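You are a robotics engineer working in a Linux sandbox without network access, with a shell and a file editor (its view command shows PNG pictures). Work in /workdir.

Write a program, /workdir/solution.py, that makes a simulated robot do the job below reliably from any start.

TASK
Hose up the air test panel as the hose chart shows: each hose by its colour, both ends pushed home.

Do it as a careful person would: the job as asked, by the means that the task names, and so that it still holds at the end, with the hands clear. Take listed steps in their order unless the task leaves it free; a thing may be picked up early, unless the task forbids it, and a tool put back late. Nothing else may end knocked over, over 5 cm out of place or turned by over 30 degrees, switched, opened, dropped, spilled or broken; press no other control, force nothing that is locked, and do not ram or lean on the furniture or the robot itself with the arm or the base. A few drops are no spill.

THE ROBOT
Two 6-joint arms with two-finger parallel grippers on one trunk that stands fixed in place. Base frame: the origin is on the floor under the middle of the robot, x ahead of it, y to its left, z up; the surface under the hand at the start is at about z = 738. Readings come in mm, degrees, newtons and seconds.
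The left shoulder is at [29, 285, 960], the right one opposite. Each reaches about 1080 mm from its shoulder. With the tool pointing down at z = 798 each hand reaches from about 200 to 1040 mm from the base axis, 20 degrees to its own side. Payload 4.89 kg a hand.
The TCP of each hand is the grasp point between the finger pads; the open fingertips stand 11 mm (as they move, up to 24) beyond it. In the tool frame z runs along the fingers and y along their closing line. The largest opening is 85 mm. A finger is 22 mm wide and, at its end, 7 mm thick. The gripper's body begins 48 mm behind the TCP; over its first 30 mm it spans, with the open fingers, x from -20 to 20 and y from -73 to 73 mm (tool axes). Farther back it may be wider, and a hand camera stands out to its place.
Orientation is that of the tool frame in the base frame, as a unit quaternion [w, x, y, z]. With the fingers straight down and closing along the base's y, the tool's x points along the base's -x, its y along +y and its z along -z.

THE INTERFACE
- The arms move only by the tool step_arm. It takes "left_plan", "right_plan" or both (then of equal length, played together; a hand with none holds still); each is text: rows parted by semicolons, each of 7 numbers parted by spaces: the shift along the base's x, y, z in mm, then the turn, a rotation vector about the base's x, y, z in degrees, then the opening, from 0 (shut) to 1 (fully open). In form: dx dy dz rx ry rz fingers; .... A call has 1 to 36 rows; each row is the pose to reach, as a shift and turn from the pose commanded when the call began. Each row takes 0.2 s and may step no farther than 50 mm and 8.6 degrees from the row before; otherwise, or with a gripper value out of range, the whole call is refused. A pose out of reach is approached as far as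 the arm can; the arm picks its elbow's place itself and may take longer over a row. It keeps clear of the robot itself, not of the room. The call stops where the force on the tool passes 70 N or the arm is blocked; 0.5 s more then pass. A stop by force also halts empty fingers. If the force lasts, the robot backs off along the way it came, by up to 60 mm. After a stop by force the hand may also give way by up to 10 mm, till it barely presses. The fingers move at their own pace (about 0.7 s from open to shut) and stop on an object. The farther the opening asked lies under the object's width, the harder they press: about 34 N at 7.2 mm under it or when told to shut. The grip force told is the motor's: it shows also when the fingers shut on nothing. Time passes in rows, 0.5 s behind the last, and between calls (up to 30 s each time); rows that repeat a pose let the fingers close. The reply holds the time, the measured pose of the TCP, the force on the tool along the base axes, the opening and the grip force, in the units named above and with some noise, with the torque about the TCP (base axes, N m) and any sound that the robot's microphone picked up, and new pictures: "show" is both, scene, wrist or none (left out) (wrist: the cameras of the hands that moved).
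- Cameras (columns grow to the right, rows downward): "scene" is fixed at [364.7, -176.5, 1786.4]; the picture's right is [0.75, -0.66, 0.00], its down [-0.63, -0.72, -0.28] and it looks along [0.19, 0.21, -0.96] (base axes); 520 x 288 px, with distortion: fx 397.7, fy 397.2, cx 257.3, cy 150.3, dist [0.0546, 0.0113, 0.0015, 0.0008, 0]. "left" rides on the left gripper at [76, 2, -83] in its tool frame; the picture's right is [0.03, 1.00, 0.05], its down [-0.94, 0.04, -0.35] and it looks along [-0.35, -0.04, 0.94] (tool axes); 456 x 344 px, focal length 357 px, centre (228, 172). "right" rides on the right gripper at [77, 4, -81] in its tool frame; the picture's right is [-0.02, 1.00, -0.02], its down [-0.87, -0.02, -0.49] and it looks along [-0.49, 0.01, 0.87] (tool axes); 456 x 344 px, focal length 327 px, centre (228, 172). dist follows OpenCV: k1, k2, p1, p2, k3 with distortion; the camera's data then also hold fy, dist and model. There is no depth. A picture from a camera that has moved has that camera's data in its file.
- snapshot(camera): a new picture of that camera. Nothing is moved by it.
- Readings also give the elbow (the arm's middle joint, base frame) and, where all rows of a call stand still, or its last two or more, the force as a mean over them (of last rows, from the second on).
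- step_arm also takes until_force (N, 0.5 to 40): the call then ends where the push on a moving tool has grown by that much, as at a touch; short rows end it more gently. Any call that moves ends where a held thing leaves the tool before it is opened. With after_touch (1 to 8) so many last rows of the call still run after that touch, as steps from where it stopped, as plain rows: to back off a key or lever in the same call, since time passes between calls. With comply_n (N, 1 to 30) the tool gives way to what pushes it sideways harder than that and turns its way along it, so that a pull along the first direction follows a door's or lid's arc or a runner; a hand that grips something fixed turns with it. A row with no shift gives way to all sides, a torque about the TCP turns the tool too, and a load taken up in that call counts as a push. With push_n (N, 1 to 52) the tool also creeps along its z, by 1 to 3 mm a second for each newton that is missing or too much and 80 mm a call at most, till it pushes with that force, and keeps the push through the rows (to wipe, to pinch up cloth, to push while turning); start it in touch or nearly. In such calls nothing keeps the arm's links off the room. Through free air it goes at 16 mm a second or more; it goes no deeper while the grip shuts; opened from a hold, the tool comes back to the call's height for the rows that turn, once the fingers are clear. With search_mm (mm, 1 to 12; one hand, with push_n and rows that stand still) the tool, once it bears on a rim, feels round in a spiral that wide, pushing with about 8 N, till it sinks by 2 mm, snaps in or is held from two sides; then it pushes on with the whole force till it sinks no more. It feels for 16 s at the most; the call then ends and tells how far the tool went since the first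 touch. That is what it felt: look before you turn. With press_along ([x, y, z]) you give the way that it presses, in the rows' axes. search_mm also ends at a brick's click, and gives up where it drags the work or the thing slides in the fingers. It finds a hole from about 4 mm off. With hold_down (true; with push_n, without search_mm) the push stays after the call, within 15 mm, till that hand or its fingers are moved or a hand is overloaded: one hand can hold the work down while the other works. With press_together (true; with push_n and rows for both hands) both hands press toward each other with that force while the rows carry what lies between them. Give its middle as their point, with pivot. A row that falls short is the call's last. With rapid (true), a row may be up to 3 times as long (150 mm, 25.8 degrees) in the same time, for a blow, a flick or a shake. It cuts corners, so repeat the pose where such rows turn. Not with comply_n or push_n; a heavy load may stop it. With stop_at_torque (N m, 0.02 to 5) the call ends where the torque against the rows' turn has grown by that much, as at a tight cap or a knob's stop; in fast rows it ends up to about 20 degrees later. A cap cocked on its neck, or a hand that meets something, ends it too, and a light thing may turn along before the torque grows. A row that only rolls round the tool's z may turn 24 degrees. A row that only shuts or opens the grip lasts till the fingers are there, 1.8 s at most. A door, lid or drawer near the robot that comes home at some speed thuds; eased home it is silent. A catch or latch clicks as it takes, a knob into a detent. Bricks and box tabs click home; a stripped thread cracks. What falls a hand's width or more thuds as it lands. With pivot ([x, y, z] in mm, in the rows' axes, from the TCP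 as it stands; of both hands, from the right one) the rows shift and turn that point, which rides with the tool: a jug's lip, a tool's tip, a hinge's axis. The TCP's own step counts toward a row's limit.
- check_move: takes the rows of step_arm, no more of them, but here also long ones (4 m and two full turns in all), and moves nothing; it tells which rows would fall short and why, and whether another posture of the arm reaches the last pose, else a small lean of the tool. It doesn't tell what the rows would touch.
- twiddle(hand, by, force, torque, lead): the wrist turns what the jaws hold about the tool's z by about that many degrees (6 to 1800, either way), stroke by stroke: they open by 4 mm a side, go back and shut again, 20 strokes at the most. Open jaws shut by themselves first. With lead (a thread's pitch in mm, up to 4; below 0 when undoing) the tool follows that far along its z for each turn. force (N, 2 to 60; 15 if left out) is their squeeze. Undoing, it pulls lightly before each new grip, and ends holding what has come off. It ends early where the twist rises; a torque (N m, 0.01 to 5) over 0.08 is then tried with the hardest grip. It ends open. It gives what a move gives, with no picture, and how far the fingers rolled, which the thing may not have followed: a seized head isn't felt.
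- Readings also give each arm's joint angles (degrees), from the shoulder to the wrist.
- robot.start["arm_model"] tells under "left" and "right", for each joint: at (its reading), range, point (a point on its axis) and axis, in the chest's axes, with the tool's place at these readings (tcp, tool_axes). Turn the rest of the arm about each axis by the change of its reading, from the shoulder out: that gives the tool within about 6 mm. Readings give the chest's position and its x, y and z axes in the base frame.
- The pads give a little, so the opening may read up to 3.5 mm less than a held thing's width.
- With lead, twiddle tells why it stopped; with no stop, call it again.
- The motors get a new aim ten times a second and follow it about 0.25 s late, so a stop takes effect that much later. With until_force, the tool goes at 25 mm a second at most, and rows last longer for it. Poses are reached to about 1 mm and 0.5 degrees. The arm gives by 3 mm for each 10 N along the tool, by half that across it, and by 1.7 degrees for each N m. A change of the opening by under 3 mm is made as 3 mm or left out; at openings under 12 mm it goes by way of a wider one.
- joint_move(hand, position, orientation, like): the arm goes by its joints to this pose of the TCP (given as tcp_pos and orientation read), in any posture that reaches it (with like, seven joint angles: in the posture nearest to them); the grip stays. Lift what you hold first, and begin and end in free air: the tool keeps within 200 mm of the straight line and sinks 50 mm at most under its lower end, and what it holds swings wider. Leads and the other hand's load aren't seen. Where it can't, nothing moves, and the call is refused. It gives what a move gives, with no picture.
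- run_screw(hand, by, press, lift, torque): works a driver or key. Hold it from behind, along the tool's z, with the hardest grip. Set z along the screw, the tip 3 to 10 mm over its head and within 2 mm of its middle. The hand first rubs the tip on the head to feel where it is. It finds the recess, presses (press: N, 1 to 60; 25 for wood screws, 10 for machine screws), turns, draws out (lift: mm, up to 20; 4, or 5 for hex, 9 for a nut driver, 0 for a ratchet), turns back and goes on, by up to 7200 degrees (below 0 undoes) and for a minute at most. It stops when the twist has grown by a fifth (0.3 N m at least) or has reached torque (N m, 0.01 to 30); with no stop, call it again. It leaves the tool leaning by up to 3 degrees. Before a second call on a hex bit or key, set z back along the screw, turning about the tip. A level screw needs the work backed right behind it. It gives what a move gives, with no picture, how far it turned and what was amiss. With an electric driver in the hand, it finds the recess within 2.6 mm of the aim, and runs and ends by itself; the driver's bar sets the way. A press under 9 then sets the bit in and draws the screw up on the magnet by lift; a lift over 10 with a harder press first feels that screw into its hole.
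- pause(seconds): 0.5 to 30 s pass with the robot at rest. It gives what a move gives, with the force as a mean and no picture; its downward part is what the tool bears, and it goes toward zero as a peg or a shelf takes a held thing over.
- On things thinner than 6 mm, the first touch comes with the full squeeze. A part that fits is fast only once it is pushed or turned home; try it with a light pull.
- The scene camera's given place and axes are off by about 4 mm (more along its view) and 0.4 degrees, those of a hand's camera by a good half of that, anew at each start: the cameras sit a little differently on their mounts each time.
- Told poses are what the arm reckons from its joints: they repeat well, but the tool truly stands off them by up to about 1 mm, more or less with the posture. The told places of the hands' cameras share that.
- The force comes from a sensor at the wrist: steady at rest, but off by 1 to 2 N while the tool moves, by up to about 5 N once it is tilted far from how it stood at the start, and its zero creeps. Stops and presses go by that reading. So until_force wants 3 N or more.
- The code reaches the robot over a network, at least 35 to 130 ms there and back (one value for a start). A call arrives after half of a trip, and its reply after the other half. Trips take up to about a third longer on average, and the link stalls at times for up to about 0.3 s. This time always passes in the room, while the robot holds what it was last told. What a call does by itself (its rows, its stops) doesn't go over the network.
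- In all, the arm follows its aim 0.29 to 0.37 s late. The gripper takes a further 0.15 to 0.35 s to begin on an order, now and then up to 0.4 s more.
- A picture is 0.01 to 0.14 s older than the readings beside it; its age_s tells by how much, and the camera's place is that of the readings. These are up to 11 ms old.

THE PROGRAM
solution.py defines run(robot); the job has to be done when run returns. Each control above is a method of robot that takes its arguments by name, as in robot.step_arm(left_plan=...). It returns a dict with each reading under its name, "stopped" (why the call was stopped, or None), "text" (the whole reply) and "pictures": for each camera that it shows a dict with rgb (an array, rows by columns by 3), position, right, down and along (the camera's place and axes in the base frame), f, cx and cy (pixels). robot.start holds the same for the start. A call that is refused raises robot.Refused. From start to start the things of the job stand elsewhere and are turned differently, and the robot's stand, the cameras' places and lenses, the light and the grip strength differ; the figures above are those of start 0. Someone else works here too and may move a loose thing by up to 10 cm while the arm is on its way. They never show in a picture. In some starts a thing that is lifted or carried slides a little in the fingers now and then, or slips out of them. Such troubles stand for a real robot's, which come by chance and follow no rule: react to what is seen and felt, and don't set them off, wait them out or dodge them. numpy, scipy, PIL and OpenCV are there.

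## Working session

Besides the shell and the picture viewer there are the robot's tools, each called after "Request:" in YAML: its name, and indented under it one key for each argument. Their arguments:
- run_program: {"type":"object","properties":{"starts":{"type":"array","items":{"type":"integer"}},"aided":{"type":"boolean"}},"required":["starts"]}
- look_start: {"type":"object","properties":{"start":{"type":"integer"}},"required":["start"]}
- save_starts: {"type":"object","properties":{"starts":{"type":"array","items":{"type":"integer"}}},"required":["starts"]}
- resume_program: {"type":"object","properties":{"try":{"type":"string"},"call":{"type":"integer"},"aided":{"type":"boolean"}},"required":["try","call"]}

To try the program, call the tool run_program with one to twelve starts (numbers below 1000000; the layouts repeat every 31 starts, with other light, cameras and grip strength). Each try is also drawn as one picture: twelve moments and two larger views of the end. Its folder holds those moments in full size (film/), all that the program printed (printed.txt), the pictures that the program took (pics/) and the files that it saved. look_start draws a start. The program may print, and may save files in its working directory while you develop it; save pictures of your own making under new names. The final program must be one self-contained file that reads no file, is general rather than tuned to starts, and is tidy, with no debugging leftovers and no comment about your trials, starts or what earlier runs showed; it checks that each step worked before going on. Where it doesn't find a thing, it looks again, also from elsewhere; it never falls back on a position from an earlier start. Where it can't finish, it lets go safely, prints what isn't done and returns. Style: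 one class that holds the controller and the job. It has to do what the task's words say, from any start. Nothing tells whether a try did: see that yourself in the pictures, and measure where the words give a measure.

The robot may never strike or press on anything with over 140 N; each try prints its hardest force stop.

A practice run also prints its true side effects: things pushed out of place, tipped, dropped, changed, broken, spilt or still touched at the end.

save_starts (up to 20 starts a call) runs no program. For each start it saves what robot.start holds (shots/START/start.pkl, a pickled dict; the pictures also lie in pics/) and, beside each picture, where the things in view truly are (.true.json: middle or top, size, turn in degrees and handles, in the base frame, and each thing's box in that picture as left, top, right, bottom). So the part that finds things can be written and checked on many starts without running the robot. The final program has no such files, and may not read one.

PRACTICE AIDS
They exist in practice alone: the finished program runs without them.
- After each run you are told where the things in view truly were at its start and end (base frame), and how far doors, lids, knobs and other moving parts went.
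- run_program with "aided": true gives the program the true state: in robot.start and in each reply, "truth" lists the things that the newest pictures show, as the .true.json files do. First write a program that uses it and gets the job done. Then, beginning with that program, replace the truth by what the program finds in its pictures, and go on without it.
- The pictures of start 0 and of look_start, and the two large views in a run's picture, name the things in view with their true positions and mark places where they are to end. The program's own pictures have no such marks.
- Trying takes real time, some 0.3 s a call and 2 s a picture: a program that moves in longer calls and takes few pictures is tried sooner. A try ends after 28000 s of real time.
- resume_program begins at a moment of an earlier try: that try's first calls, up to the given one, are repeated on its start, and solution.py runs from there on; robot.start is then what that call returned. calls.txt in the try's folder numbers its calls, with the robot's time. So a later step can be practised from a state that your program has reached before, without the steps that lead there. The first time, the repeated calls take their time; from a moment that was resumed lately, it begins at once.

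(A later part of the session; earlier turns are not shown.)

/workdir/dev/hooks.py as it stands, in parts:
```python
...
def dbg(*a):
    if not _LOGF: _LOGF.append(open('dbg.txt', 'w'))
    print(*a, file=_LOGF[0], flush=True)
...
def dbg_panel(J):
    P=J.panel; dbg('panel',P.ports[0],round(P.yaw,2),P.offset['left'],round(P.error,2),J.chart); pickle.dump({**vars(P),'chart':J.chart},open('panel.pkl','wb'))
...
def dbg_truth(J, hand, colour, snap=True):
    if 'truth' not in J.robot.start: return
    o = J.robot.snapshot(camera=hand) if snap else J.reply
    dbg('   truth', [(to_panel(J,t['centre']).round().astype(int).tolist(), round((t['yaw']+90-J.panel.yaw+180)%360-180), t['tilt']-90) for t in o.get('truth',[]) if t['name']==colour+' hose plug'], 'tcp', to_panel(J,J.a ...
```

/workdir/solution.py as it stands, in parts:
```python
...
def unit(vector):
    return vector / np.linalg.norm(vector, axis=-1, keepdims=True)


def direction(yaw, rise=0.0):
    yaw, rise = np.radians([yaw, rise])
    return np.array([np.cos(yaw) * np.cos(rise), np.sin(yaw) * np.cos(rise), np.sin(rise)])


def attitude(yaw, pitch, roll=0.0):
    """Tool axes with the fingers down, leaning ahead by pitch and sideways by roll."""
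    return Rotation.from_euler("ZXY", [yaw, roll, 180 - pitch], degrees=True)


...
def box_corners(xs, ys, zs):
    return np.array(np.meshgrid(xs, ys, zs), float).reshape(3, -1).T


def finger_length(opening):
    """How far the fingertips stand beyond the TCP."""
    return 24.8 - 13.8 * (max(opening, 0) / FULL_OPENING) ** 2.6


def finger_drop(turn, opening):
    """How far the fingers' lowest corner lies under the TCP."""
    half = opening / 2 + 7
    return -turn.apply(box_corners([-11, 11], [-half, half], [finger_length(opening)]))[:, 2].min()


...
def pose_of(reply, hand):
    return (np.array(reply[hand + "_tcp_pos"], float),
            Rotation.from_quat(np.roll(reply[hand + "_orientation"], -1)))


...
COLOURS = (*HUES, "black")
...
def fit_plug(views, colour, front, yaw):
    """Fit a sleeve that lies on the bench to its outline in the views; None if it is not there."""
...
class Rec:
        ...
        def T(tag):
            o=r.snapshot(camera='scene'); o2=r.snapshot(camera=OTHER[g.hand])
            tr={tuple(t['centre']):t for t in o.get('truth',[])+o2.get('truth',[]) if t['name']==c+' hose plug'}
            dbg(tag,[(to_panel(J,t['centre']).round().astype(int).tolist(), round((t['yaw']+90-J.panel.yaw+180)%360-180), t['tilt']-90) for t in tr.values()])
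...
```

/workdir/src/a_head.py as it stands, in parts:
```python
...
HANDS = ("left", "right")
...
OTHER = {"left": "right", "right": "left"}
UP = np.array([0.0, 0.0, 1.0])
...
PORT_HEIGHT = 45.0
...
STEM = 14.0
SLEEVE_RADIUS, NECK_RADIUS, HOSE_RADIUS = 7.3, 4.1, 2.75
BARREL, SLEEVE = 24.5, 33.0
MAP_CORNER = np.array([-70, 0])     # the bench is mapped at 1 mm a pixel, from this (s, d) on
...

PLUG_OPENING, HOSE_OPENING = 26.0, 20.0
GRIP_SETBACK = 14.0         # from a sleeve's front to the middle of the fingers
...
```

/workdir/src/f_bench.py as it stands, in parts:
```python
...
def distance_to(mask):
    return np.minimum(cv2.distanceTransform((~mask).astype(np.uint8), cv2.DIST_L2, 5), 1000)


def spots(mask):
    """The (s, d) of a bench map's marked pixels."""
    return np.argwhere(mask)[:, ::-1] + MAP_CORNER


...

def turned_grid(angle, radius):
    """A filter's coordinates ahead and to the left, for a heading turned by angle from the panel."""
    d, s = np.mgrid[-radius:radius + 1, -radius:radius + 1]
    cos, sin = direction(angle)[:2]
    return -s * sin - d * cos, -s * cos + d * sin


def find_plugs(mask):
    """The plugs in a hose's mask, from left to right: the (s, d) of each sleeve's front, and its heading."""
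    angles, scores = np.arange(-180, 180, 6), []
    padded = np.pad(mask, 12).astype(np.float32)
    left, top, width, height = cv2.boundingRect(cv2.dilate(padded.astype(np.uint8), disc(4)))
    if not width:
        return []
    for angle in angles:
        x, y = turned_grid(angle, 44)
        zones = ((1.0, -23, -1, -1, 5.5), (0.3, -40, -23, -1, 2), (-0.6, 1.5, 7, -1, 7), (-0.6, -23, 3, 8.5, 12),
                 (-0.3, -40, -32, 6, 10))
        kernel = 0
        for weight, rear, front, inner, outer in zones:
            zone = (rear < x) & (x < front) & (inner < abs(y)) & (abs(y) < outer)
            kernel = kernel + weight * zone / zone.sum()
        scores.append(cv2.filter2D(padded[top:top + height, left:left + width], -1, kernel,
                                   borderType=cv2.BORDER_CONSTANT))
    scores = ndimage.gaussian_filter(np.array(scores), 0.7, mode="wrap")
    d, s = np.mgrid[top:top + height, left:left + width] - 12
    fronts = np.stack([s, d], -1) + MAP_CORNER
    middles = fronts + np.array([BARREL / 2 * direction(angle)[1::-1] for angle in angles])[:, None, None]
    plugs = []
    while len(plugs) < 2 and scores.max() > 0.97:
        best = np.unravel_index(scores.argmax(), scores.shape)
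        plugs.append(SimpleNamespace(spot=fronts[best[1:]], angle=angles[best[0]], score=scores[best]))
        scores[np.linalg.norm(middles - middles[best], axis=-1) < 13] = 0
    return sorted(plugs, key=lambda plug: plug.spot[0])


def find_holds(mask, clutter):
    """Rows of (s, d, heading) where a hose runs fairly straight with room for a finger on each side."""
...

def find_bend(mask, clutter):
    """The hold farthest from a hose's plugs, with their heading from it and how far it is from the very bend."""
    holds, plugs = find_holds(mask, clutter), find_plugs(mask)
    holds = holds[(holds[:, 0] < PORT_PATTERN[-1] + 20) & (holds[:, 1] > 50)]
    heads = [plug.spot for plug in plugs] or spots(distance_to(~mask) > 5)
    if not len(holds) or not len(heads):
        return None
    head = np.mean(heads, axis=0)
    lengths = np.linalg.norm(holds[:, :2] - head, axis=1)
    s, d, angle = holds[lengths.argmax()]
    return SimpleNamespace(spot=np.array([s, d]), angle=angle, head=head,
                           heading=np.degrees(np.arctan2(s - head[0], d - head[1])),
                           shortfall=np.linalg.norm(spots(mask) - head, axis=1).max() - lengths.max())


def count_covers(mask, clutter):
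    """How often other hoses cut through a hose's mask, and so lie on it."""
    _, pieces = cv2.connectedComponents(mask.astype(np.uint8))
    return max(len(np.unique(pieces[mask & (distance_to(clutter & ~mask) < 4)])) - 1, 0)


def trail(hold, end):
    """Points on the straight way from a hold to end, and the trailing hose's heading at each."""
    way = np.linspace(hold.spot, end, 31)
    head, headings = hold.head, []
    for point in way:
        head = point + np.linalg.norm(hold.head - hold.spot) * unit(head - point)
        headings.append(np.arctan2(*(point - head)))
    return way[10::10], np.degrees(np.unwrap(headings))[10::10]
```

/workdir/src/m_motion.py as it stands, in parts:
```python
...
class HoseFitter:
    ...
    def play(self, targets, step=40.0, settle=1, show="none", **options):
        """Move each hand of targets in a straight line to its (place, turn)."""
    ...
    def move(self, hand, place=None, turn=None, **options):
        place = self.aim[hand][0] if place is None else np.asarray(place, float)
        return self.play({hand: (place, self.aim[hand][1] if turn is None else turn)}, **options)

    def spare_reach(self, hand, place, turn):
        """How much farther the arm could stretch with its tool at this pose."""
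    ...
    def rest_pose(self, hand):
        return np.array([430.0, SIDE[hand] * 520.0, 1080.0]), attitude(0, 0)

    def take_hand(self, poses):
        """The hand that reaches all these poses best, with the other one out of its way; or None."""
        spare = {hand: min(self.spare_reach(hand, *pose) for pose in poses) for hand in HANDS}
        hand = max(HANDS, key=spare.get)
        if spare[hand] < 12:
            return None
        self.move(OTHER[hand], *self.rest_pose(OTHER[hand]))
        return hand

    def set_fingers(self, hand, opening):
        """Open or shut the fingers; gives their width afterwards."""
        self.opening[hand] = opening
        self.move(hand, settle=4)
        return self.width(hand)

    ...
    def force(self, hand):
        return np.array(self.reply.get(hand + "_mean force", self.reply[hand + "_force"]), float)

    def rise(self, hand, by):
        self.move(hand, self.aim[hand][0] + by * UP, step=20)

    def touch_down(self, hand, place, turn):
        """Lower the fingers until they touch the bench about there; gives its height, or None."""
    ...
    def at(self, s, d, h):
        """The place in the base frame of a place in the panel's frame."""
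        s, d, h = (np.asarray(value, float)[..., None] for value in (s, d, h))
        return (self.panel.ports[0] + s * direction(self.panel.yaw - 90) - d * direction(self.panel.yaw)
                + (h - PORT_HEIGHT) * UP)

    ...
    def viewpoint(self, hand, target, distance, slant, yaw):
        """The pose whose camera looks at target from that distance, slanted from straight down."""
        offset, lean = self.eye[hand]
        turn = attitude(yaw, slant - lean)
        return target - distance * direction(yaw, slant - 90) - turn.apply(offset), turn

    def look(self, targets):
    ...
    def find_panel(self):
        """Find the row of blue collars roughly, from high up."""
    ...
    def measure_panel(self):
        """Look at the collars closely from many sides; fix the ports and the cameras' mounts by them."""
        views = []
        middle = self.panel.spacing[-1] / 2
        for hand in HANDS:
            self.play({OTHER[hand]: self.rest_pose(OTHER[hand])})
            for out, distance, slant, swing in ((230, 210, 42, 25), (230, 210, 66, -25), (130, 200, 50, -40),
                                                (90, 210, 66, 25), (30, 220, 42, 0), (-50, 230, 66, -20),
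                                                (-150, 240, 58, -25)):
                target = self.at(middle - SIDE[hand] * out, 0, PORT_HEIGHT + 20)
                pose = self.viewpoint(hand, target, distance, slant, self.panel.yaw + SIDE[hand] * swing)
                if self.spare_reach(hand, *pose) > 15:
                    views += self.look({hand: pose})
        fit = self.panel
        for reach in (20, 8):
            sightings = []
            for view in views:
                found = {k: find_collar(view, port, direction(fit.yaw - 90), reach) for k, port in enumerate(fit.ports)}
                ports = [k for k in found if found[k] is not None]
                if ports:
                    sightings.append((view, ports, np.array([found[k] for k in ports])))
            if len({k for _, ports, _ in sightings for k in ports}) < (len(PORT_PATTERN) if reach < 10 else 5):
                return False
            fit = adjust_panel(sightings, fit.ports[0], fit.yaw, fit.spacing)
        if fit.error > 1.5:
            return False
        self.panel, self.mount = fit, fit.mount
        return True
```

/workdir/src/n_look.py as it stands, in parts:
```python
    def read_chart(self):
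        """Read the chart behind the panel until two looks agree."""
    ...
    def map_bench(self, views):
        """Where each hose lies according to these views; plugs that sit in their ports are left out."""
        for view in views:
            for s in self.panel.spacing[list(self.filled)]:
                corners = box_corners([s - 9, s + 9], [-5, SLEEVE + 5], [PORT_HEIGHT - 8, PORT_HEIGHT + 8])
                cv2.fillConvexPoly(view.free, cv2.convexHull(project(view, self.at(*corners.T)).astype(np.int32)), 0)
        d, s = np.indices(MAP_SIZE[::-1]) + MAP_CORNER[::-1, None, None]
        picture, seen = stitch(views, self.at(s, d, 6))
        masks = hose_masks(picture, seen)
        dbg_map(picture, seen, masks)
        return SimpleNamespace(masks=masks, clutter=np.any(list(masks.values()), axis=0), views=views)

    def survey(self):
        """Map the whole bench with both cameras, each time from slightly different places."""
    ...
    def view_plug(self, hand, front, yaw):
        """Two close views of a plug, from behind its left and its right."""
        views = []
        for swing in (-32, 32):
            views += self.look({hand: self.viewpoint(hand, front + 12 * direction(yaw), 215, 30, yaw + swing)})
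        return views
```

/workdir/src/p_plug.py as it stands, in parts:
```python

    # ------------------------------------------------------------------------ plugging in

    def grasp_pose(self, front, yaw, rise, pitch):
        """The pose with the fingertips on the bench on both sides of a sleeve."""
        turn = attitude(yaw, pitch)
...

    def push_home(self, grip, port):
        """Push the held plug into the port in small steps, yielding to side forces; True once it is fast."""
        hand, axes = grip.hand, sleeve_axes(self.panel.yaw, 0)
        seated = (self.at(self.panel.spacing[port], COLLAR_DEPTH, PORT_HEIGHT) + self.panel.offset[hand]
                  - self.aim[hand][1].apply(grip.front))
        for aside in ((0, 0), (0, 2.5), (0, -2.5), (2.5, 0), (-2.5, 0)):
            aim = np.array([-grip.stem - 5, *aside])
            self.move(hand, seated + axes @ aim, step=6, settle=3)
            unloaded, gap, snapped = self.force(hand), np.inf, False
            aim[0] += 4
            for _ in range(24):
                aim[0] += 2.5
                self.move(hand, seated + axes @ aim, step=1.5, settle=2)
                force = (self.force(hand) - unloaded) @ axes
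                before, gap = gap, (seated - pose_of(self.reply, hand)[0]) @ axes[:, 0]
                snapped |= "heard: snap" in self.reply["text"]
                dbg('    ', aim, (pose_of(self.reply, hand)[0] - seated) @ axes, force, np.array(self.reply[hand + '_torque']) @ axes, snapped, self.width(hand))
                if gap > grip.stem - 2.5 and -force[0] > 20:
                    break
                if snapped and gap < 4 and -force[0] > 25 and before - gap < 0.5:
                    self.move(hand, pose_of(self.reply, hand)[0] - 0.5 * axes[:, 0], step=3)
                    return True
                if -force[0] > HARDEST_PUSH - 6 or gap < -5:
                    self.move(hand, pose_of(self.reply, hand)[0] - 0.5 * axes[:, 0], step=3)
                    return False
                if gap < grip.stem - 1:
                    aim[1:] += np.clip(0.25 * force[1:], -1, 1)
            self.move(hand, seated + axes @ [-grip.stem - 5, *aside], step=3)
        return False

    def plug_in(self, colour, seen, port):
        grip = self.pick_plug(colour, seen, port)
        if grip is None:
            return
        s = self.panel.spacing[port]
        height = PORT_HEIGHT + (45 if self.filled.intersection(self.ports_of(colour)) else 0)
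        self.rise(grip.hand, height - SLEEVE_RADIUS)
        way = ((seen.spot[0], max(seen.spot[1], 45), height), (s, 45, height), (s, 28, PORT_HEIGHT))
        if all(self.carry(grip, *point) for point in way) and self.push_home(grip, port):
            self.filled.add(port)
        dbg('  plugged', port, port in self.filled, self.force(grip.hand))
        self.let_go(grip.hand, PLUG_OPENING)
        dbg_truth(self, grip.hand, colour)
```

View /workdir/dev/a.png

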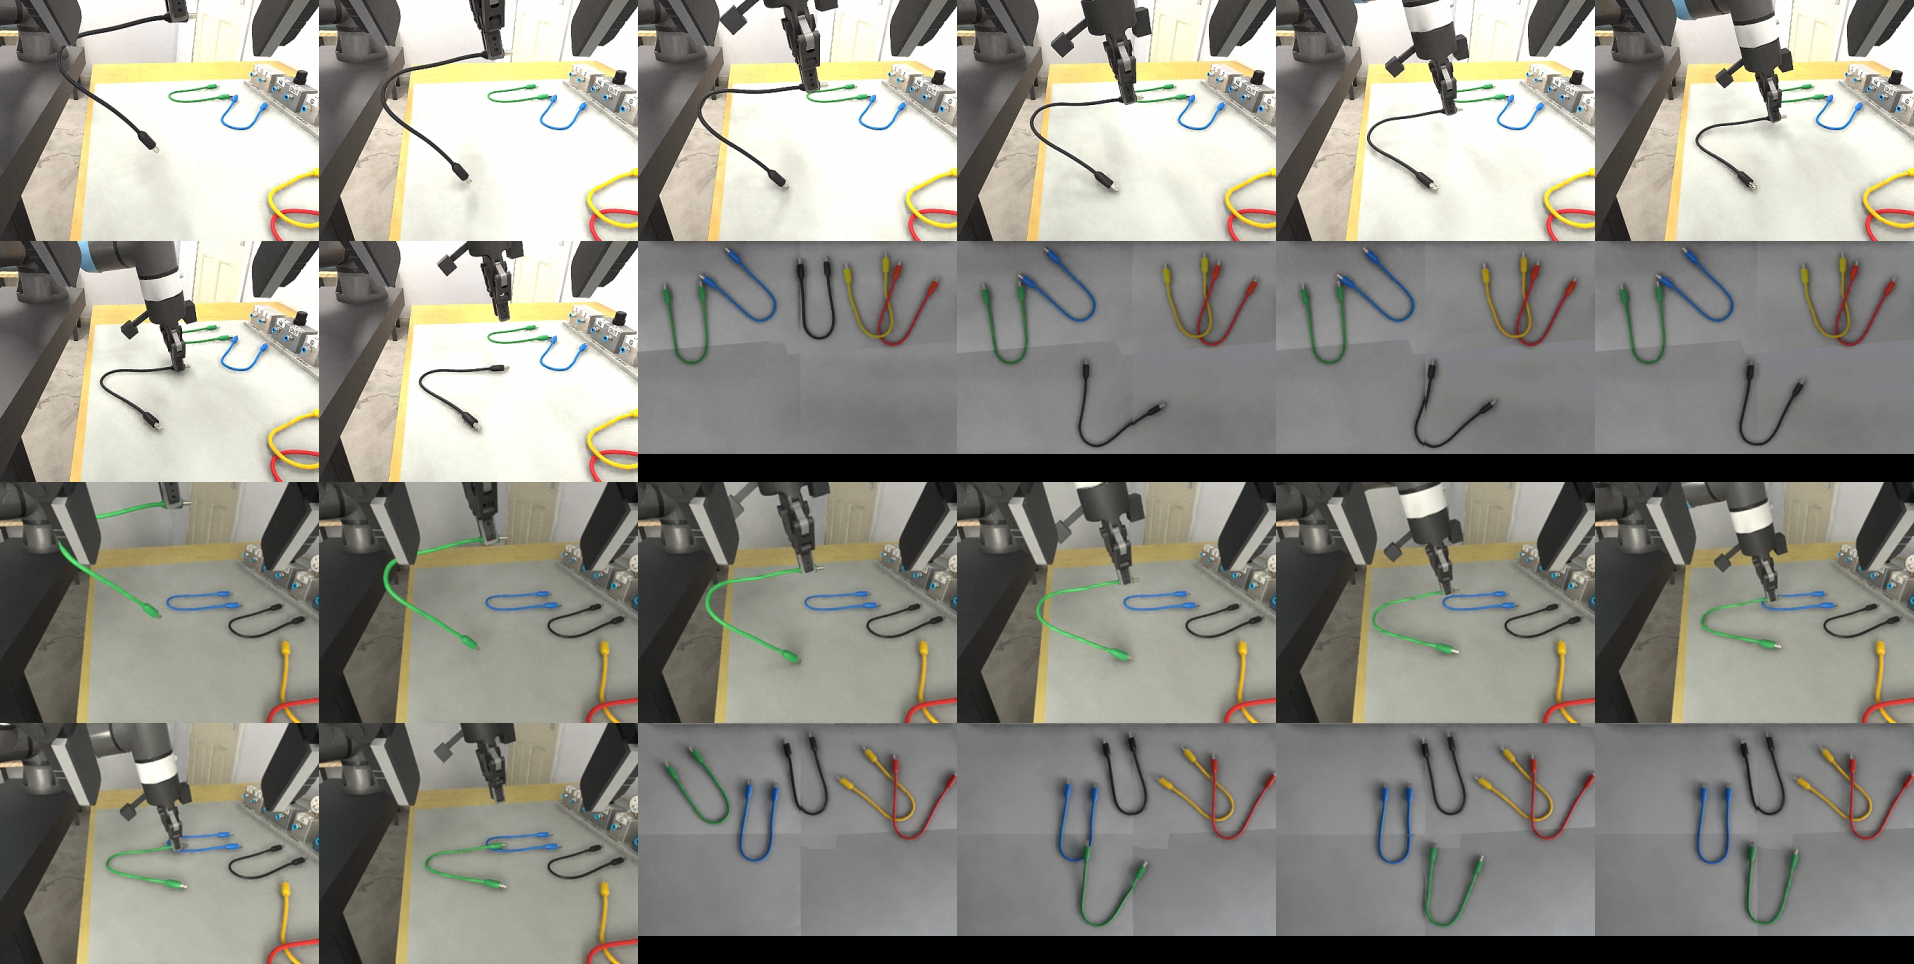

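```bash
cd /workdir
python3 - <<'E'
s=open('src/a_head.py').read()
a=s.index("PLUG_OPENING, HOSE")
s=s[:a]+'''PLUG_OPENING, HOSE_OPENING = 24.0, 20.0
GRIP_SETBACK = 14.0         # from a sleeve's front to the middle of the fingers
CARRY_HEIGHT = 235.0        # of a held plug whose hose hangs clear of the bench
LANDING_HEIGHT = 150.0      # of a held plug whose mate has come down on the bench
FITTED_DEPTH = 205.0        # how far a hose reaches out from the panel while it is fitted
PARKING_ROW = 275.0         # d of the plugs of a hose that waits its turn
HARDEST_PUSH = 56.0
'''
open('src/a_head.py','w').write(s)

s=open('src/f_bench.py').read()
s=s[:s.index("\n\ndef trail(")]
s=s.replace('''    return sorted(plugs, key=lambda plug: plug.spot[0])
''','''    mark_ends(plugs, mask)
    return plugs


def mark_ends(plugs, mask):
    """Give each plug its side: 1 at the left end of the hose's U, -1 at the right end."""
    thick = distance_to(mask) < 3
    looped = (ndimage.binary_fill_holes(thick) & ~thick).sum() > 800
    for plug, mate in zip(plugs, plugs[::-1]):
        body = spots(mask).mean(axis=0) - plug.spot
        line = -direction(plug.angle)[1::-1] if looped or mate is plug else mate.spot - plug.spot
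        plug.side = 1 if line[0] * body[1] > line[1] * body[0] else -1
''').replace('"""The plugs in a hose\'s mask, from left to right: the','"""The plugs in a hose\'s mask: the')
s=s.replace('''def turned_grid(angle, radius):
    """A filter's coordinates ahead and to the left, for a heading turned by angle from the panel."""
    d, s = np.mgrid[-radius:radius + 1, -radius:radius + 1]
    cos, sin = direction(angle)[:2]
    return -s * sin - d * cos, -s * cos + d * sin
''','''def turned(s, d, angle):
    """Offsets on the bench as ahead and to the left, for a heading turned by angle from facing the panel."""
    cos, sin = direction(angle)[:2]
    return -s * sin - d * cos, -s * cos + d * sin


def turned_grid(angle, radius):
    return turned(*np.mgrid[-radius:radius + 1, -radius:radius + 1][::-1], angle)
''')
a=s.index("def find_bend("); b=s.index("def count_covers")
s=s[:a]+'''def lies_on(upper, lower):
    """Whether one hose's mask cuts through the other's."""
    def pieces_touching(mask, other):
        _, pieces = cv2.connectedComponents(mask.astype(np.uint8))
        return len(np.unique(pieces[mask & (distance_to(other) < 4)]))

    return pieces_touching(lower, upper) > max(1, pieces_touching(upper, lower))
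'''
open('src/f_bench.py','w').write(s)

s=open('src/n_look.py').read()
s=s.replace("front + 12 * direction(yaw), 215, 30","front + 25 * direction(yaw + swing), 225, 32")
s=s.replace("        return SimpleNamespace(masks=masks, clutter=np.any(list(masks.values()), axis=0), views=views)","        return SimpleNamespace(masks=masks, clutter=np.any(list(masks.values()), axis=0))")
open('src/n_look.py','w').write(s)

s=open('src/m_motion.py').read()
a=s.index("    def take_hand"); b=s.index("    def set_fingers")
s=s[:a]+'''    def best_hand(self, poses):
        """The hand that reaches all these poses most easily, or None."""
        spare = {hand: min(self.spare_reach(hand, *pose) for pose in poses) for hand in HANDS}
        hand = max(HANDS, key=spare.get)
        return hand if spare[hand] > 15 else None

    def make_room(self, hand):
        self.move(OTHER[hand], *self.rest_pose(OTHER[hand]))

'''+s[b:]
s=s.replace("self.play({OTHER[hand]: self.rest_pose(OTHER[hand])})","self.make_room(hand)")
open('src/m_motion.py','w').write(s)
s=open('src/n_look.py').read().replace("self.move(OTHER[hand], *self.rest_pose(OTHER[hand]))","self.make_room(hand)")
open('src/n_look.py','w').write(s)
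old=open('src/p_plug.py').read()
push=old[old.index("    def push_home"):old.index("    def plug_in")]
open('src/q_push.py','w').write('''
    # ------------------------------------------------------------------------ plugging in

'''+push+'''    def plug_in(self, grip, port):
        """Bring the held plug to its port and push it home; a hanging mate is set down to the right of it."""
        s, d = self.panel.spacing[port], 50
        if self.filled.intersection(self.ports_of(self.chart[port])):
            self.rise(grip.hand, 65)
            way = ((s, d, 75), (s, 30, PORT_HEIGHT))
        else:
            self.rise(grip.hand, CARRY_HEIGHT)
            way = ((s + 90, d, CARRY_HEIGHT), (s + 90, d, LANDING_HEIGHT), (s + 50, d, 110), (s, 40, 75),
                   (s, 30, PORT_HEIGHT))
        if self.carry(grip, way) and dbg_hand(self, grip) and self.push_home(grip, port):
            self.filled.add(port)
        dbg('  plugged', port, port in self.filled, self.force(grip.hand))
        self.let_go(grip.hand, PLUG_OPENING)
''')
E
rm src/o_hose.py src/p_plug.py src/q_job.py
cat > src/o_plug.py <<'E'

    # ------------------------------------------------------------------------ handling plugs

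    def has_room(self, bench, colour, plug):
        """Whether the fingers, the knuckles and the camera fit around a plug that lies on the bench."""
        def count(points, rear, front, inner, outer):
            x, y = turned(*(points - plug.spot).T, plug.angle)
            return ((rear < x) & (x < front) & (inner <= abs(y)) & (abs(y) < outer)).sum()

        border = np.zeros_like(bench.clutter)
        border[0] = border[:, -1] = True
        sleeves = box_corners(self.panel.spacing[list(self.filled)], np.arange(0, SLEEVE + 5, 5), [0])[:, :2]
        return (abs(plug.angle) <= 120
                and count(spots(bench.clutter & ~bench.masks[colour]), -28, -1, 0, 20) < 15
                and count(spots(bench.masks[colour]), -28, -1, 12.5, 20) < 15
                and not count(sleeves, -50, 0, 0, 55)
                and not count(spots(border), -50, 3, 0, 46) and not count(spots(border), -145, 0, 0, 30))

    def grasp_pose(self, front, yaw, rise, pitch):
        """The pose with the fingertips on the bench on both sides of a sleeve."""
        turn = attitude(yaw, pitch)
        middle, fingers = front - GRIP_SETBACK * direction(yaw, rise), turn.apply(UP)
        z = self.at(0, 0, finger_drop(turn, PLUG_OPENING))[2]
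        return middle + fingers * (z - middle[2]) / fingers[2], turn

    def plan_grasp(self, plug, goals):
        """The hand, and its least lean, to take a plug to these places; None where no hand reaches."""
        places = [(*plug.spot, 10), (*plug.spot, max(h for _, _, h in goals)), *goals]
        yaws = self.panel.yaw + np.r_[plug.angle, plug.angle, np.zeros(len(goals))]
        for pitch in (15, 20, 25, 30):
            hand = self.best_hand([(self.at(*place) - 20 * direction(yaw) + 20 * UP, attitude(yaw, pitch))
                                   for place, yaw in zip(places, yaws)])
            if hand:
                return hand, pitch
        return None

    def pick_plug(self, colour, seen, hand, pitch):
        """Take up a plug that the survey showed; gives how it sits in the hand, or None."""
        front, yaw = self.at(*seen.spot, SLEEVE_RADIUS), self.panel.yaw + seen.angle
        self.make_room(hand)
        self.opening[hand] = PLUG_OPENING
        plug = fit_plug(self.view_plug(hand, front, yaw), colour, front, yaw)
        dbg('  plug', colour, hand, pitch, seen.spot, seen.angle, seen.side, plug and np.r_[plug.front - front, plug.yaw - self.panel.yaw, plug.rise, plug.size, plug.share])
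        dbg_truth(self, hand, colour, False)
        if plug is None:
            return None
        bench = self.touch_down(hand, *self.grasp_pose(plug.front, plug.yaw, plug.rise, pitch + plug.rise))
        if bench is None:
            return None
        width = self.set_fingers(hand, 0)
        if abs(width - 2 * SLEEVE_RADIUS * plug.size) > 2.5:
            dbg('  bad width', width)
            self.let_go(hand, PLUG_OPENING)
            return None
        resting = bench + width / 2 + BARREL * max(direction(0, plug.rise)[2], 0)
        dbg('  width', width, 'z vision-rest', round(plug.front[2] - resting, 1), self.reply[hand + '_grasp_force'])
        if plug.front[2] < resting + 2.5:
            plug.front[2] = resting
        place, turn = pose_of(self.reply, hand)
        grip = SimpleNamespace(hand=hand, pitch=pitch, width=width, stem=STEM * plug.size, side=seen.side,
                               front=turn.inv().apply(plug.front - place) * [1, 0, 1], colour=colour)
        dbg_hand(self, grip)
        return grip

    def carry(self, grip, way):
        """Bring the held plug, pointing at the panel, through these places; False if it is lost."""
        turn = attitude(self.panel.yaw, grip.pitch)
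        for place in way:
            reached = self.move(grip.hand, self.at(*place) + self.panel.offset[grip.hand] - turn.apply(grip.front),
                                turn, step=20, settle=3 if place[2] == CARRY_HEIGHT else 0)
            if not reached:
                dbg('  carry short', place, self.reply['stopped'])
            if self.width(grip.hand) < grip.width - 2:
                dbg('  LOST', place, self.reply['text'][-200:])
                return False
        return True

    def lay_down(self, grip, s, d):
        """Lower the held plug to the bench there, away from its mate, and let go."""
        self.carry(grip, ((s + 25 * grip.side, d, LANDING_HEIGHT), (s, d, 40)))
        self.move(grip.hand, self.aim[grip.hand][0] - 31 * UP, step=4, until_force=6)
        self.let_go(grip.hand, PLUG_OPENING)

    def let_go(self, hand, opening):
        self.set_fingers(hand, opening)
        self.rise(hand, 120)
E
cat > src/p_hose.py <<'E'

    # ------------------------------------------------------------------------ making way

    def ports_of(self, colour):
        return [port for port, wanted in enumerate(self.chart) if wanted == colour]

    def loose_hoses(self):
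        return [colour for colour in COLOURS if not self.filled.intersection(self.ports_of(colour))]

    def lying_on(self, bench, colour):
        return [other for other in self.loose_hoses()
                if other != colour and lies_on(bench.masks[other], bench.masks[colour])]

    def in_the_way(self, bench, colour):
        """The loose hoses that lie on this one or in front of its ports."""
        left, right = self.panel.spacing[self.ports_of(colour)]
        found = self.lying_on(bench, colour)
        for other in self.loose_hoses():
            s, d = spots(bench.masks[other]).T
            if other != colour and ((left - 40 < s) & (s < max(right + 30, left + 200)) & (d < FITTED_DEPTH)).sum() > 60:
                found.append(other)
        return [other for other in dict.fromkeys(found) if self.moves[other] < 5]

    def parking_place(self, bench, colour, side):
        """The clearest (s, d) for the plug on that side of a hose, near the hose's ports."""
        room = distance_to(bench.clutter & ~bench.masks[colour])
        options = []
        for middle in range(20, int(self.panel.spacing[-1]) - 40, 10):
            for d in (PARKING_ROW - 20, PARKING_ROW, PARKING_ROW + 20):
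                column, row = (np.array([middle, d]) - MAP_CORNER).astype(int)
                crowd = np.maximum(25 - room[row - 15:row + 170, column - 55:column + 55], 0).mean()
                cost = 600 * crowd + abs(middle - self.panel.spacing[self.ports_of(colour)].mean()) + abs(d - PARKING_ROW)
                options.append((cost, middle - 45 * side, d))
        return min(options)[1:]

    def park(self, bench, wanted):
        """Take the uppermost of the wanted hoses, or one that lies on them, to the parking row."""
        heap = list(wanted)
        for colour in heap:
            heap += [other for other in self.lying_on(bench, colour) if other not in heap]
        colour = min(heap, key=lambda colour: 2.5 * bool(self.lying_on(bench, colour)) + self.moves[colour])
        self.moves[colour] += 1
        plugs = find_plugs(bench.masks[colour])
        dbg(' park', wanted, heap, colour)
        for plug in sorted(plugs, key=lambda plug: abs(plug.angle), reverse=self.moves[colour] % 2 == 0):
            s, d = self.parking_place(bench, colour, plug.side)
            above = (s + 25 * plug.side, d, CARRY_HEIGHT)
            plan = self.has_room(bench, colour, plug) and self.plan_grasp(plug, [above])
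            if plan:
                grip = self.pick_plug(colour, plug, *plan)
                if grip:
                    self.rise(grip.hand, CARRY_HEIGHT)
                    if self.carry(grip, [above]):
                        self.lay_down(grip, s, d)
                return
        self.nudge(bench, colour, plugs)

    def nudge(self, bench, colour, plugs):
        """Draw a hose whose plug cannot be taken a short way toward open bench, holding it by its tube."""
        mask = bench.masks[colour]
        holds = find_holds(mask, bench.clutter)
        holds = holds[(holds[:, 0] < self.panel.spacing[-1] + 20) & (holds[:, 1] > 70)]
        dbg(' nudge', colour, len(holds), [(p.spot, p.angle, p.side) for p in plugs])
        if not len(holds):
            return
        if colour in self.loose_hoses():
            head = np.mean([plug.spot for plug in plugs] or spots(mask)[:1], axis=0)
            hold = holds[np.linalg.norm(holds[:, :2] - head, axis=1).argmax()]
            pull = unit(hold[:2] - head)
            steps = np.array([direction(angle)[:2] for angle in range(0, 360, 15)])
            goals = np.clip(hold[:2] + 100 * steps, [30, 220], [self.panel.spacing[-1] - 50, 430])
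            room = distance_to(bench.clutter & ~mask)[tuple((goals - MAP_CORNER).astype(int).T[::-1])]
            goal = goals[np.argmax(np.minimum(room, 100) + (goals - hold[:2]) @ pull)]
            swing = np.clip(-np.degrees(np.arctan2(*pull)), -70, 70)
        else:
            port = np.array([self.panel.spacing[self.ports_of(colour)[0]], 0])
            nearness = (-np.linalg.norm(holds[:, :2] - plugs[0].spot, axis=1) if plugs
                        else (holds[:, :2] - port) @ [1, 0.5])
            hold = holds[nearness.argmax()]
            goal, swing = port + [150, 190], 0
        self.draw_hose(colour, hold, goal, swing)

    def draw_hose(self, colour, hold, goal, swing):
        """Grip a hose at hold, an (s, d, heading), draw it low to goal and turn it by swing on the way."""
        height = finger_length(HOSE_OPENING)
        start, end = self.at(*hold[:2], height), self.at(*goal, height + 6)
        hand = self.best_hand([(place + 80 * UP, attitude(0, 0)) for place in (start, end)])
        if hand is None:
            return
        self.make_room(hand)
        seen = self.map_bench(self.look({hand: self.viewpoint(hand, start, 250, 0, self.panel.yaw)}))
        holds = find_holds(seen.masks[colour], seen.clutter)
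        gaps = np.linalg.norm(holds[:, :2] - hold[:2], axis=1)
        if not len(gaps) or gaps.min() > 45:
            dbg('  hose not there')
            return
        s, d, angle = holds[gaps.argmin()]
        yaw = self.panel.yaw + angle - 180 * round((angle + swing / 2) / 180)
        self.opening[hand] = HOSE_OPENING
        if self.touch_down(hand, self.at(s, d, height), attitude(yaw, 0)) is None:
            return
        if 1.5 < self.set_fingers(hand, 0) < 9:
            self.rise(hand, 30)
            self.move(hand, end + 25 * UP, attitude(yaw + swing, 0), step=15)
            self.move(hand, end, step=10)
        dbg('  drawn', colour, hand, (s, d), goal, swing, self.width(hand))
        self.let_go(hand, HOSE_OPENING)
E
cat > src/r_job.py <<'E'

    # ------------------------------------------------------------------------ the whole job

    def advance(self, port):
        """Look the bench over and do the next thing toward getting this port its plug."""
        colour, s = self.chart[port], self.panel.spacing[port]
        bench = self.survey()
        dbg('round', colour, port, 'call', len(self.robot.log) - 1, 't', self.reply['clock'])
        dbg_limit(self)
        blocking = self.in_the_way(bench, colour)
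        if blocking:
            return self.park(bench, blocking)
        loose = colour in self.loose_hoses()
        goals = [(s, -18, PORT_HEIGHT), (s + 90, 50, CARRY_HEIGHT) if loose else (s, 50, 75)]
        plugs = find_plugs(bench.masks[colour])
        for plug in plugs:
            if (plug.side == 1 or not loose) and self.has_room(bench, colour, plug):
                plan = self.plan_grasp(plug, goals)
                if plan:
                    grip = self.pick_plug(colour, plug, *plan)
                    return grip and self.plug_in(grip, port)
                dbg('  no reach')
        return self.park(bench, [colour]) if loose else self.nudge(bench, colour, plugs)

    def work(self):
        if not self.find_panel():
            print("Not done: the panel's ports were not found.")
        elif not self.read_chart():
            print("Not done: the hose chart could not be read.")
        else:
            dbg_panel(self)
            for colour in dict.fromkeys(self.chart):
                for port in self.ports_of(colour):
                    for _ in range(12):
                        if port not in self.filled:
                            self.advance(port)
        self.play({hand: self.rest_pose(hand) for hand in HANDS})
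E
cat >> dev/hooks.py <<'E'
def dbg_hand(J, g):
    if 'truth' not in J.robot.start: return True
    o = J.robot.snapshot(camera=g.hand); p, R = pose_of(J.reply, g.hand); o['grip'] = dict(vars(g)); o['reply'] = {k: v for k, v in J.reply.items() if k not in ('pictures', 'truth')}
    ts = [t for t in o.get('truth', []) if t['name'] == g.colour + ' hose plug']
    if ts:
        t = min(ts, key=lambda t: np.linalg.norm(p - t['centre'])); fr = np.array(t['centre']) + 0.2 * t['size'][2] * direction(t['yaw'] + 90, t['tilt'] - 90)
        ax = R.apply(attitude(0, g.pitch).inv().apply([1, 0, 0]))
        dbg('   inhand err', R.inv().apply(fr - p) - g.front, 'tilt', round(t['tilt'] - 90 - np.degrees(np.arcsin(ax[2])), 1), 'front', g.front)
    return True
_R = Counter()
def dbg_limit(J):
    _R[len(J.filled)] += 1
    if 'truth' in J.robot.start and (J.reply['clock'] > LIMIT or _R[len(J.filled)] > 7): raise RuntimeError('limit')
LIMIT = 950
E
dev/build.sh dev/run_dev.py; python3 -m pyflakes solution.py 2>/dev/null | head
```

```text
(no output)
```

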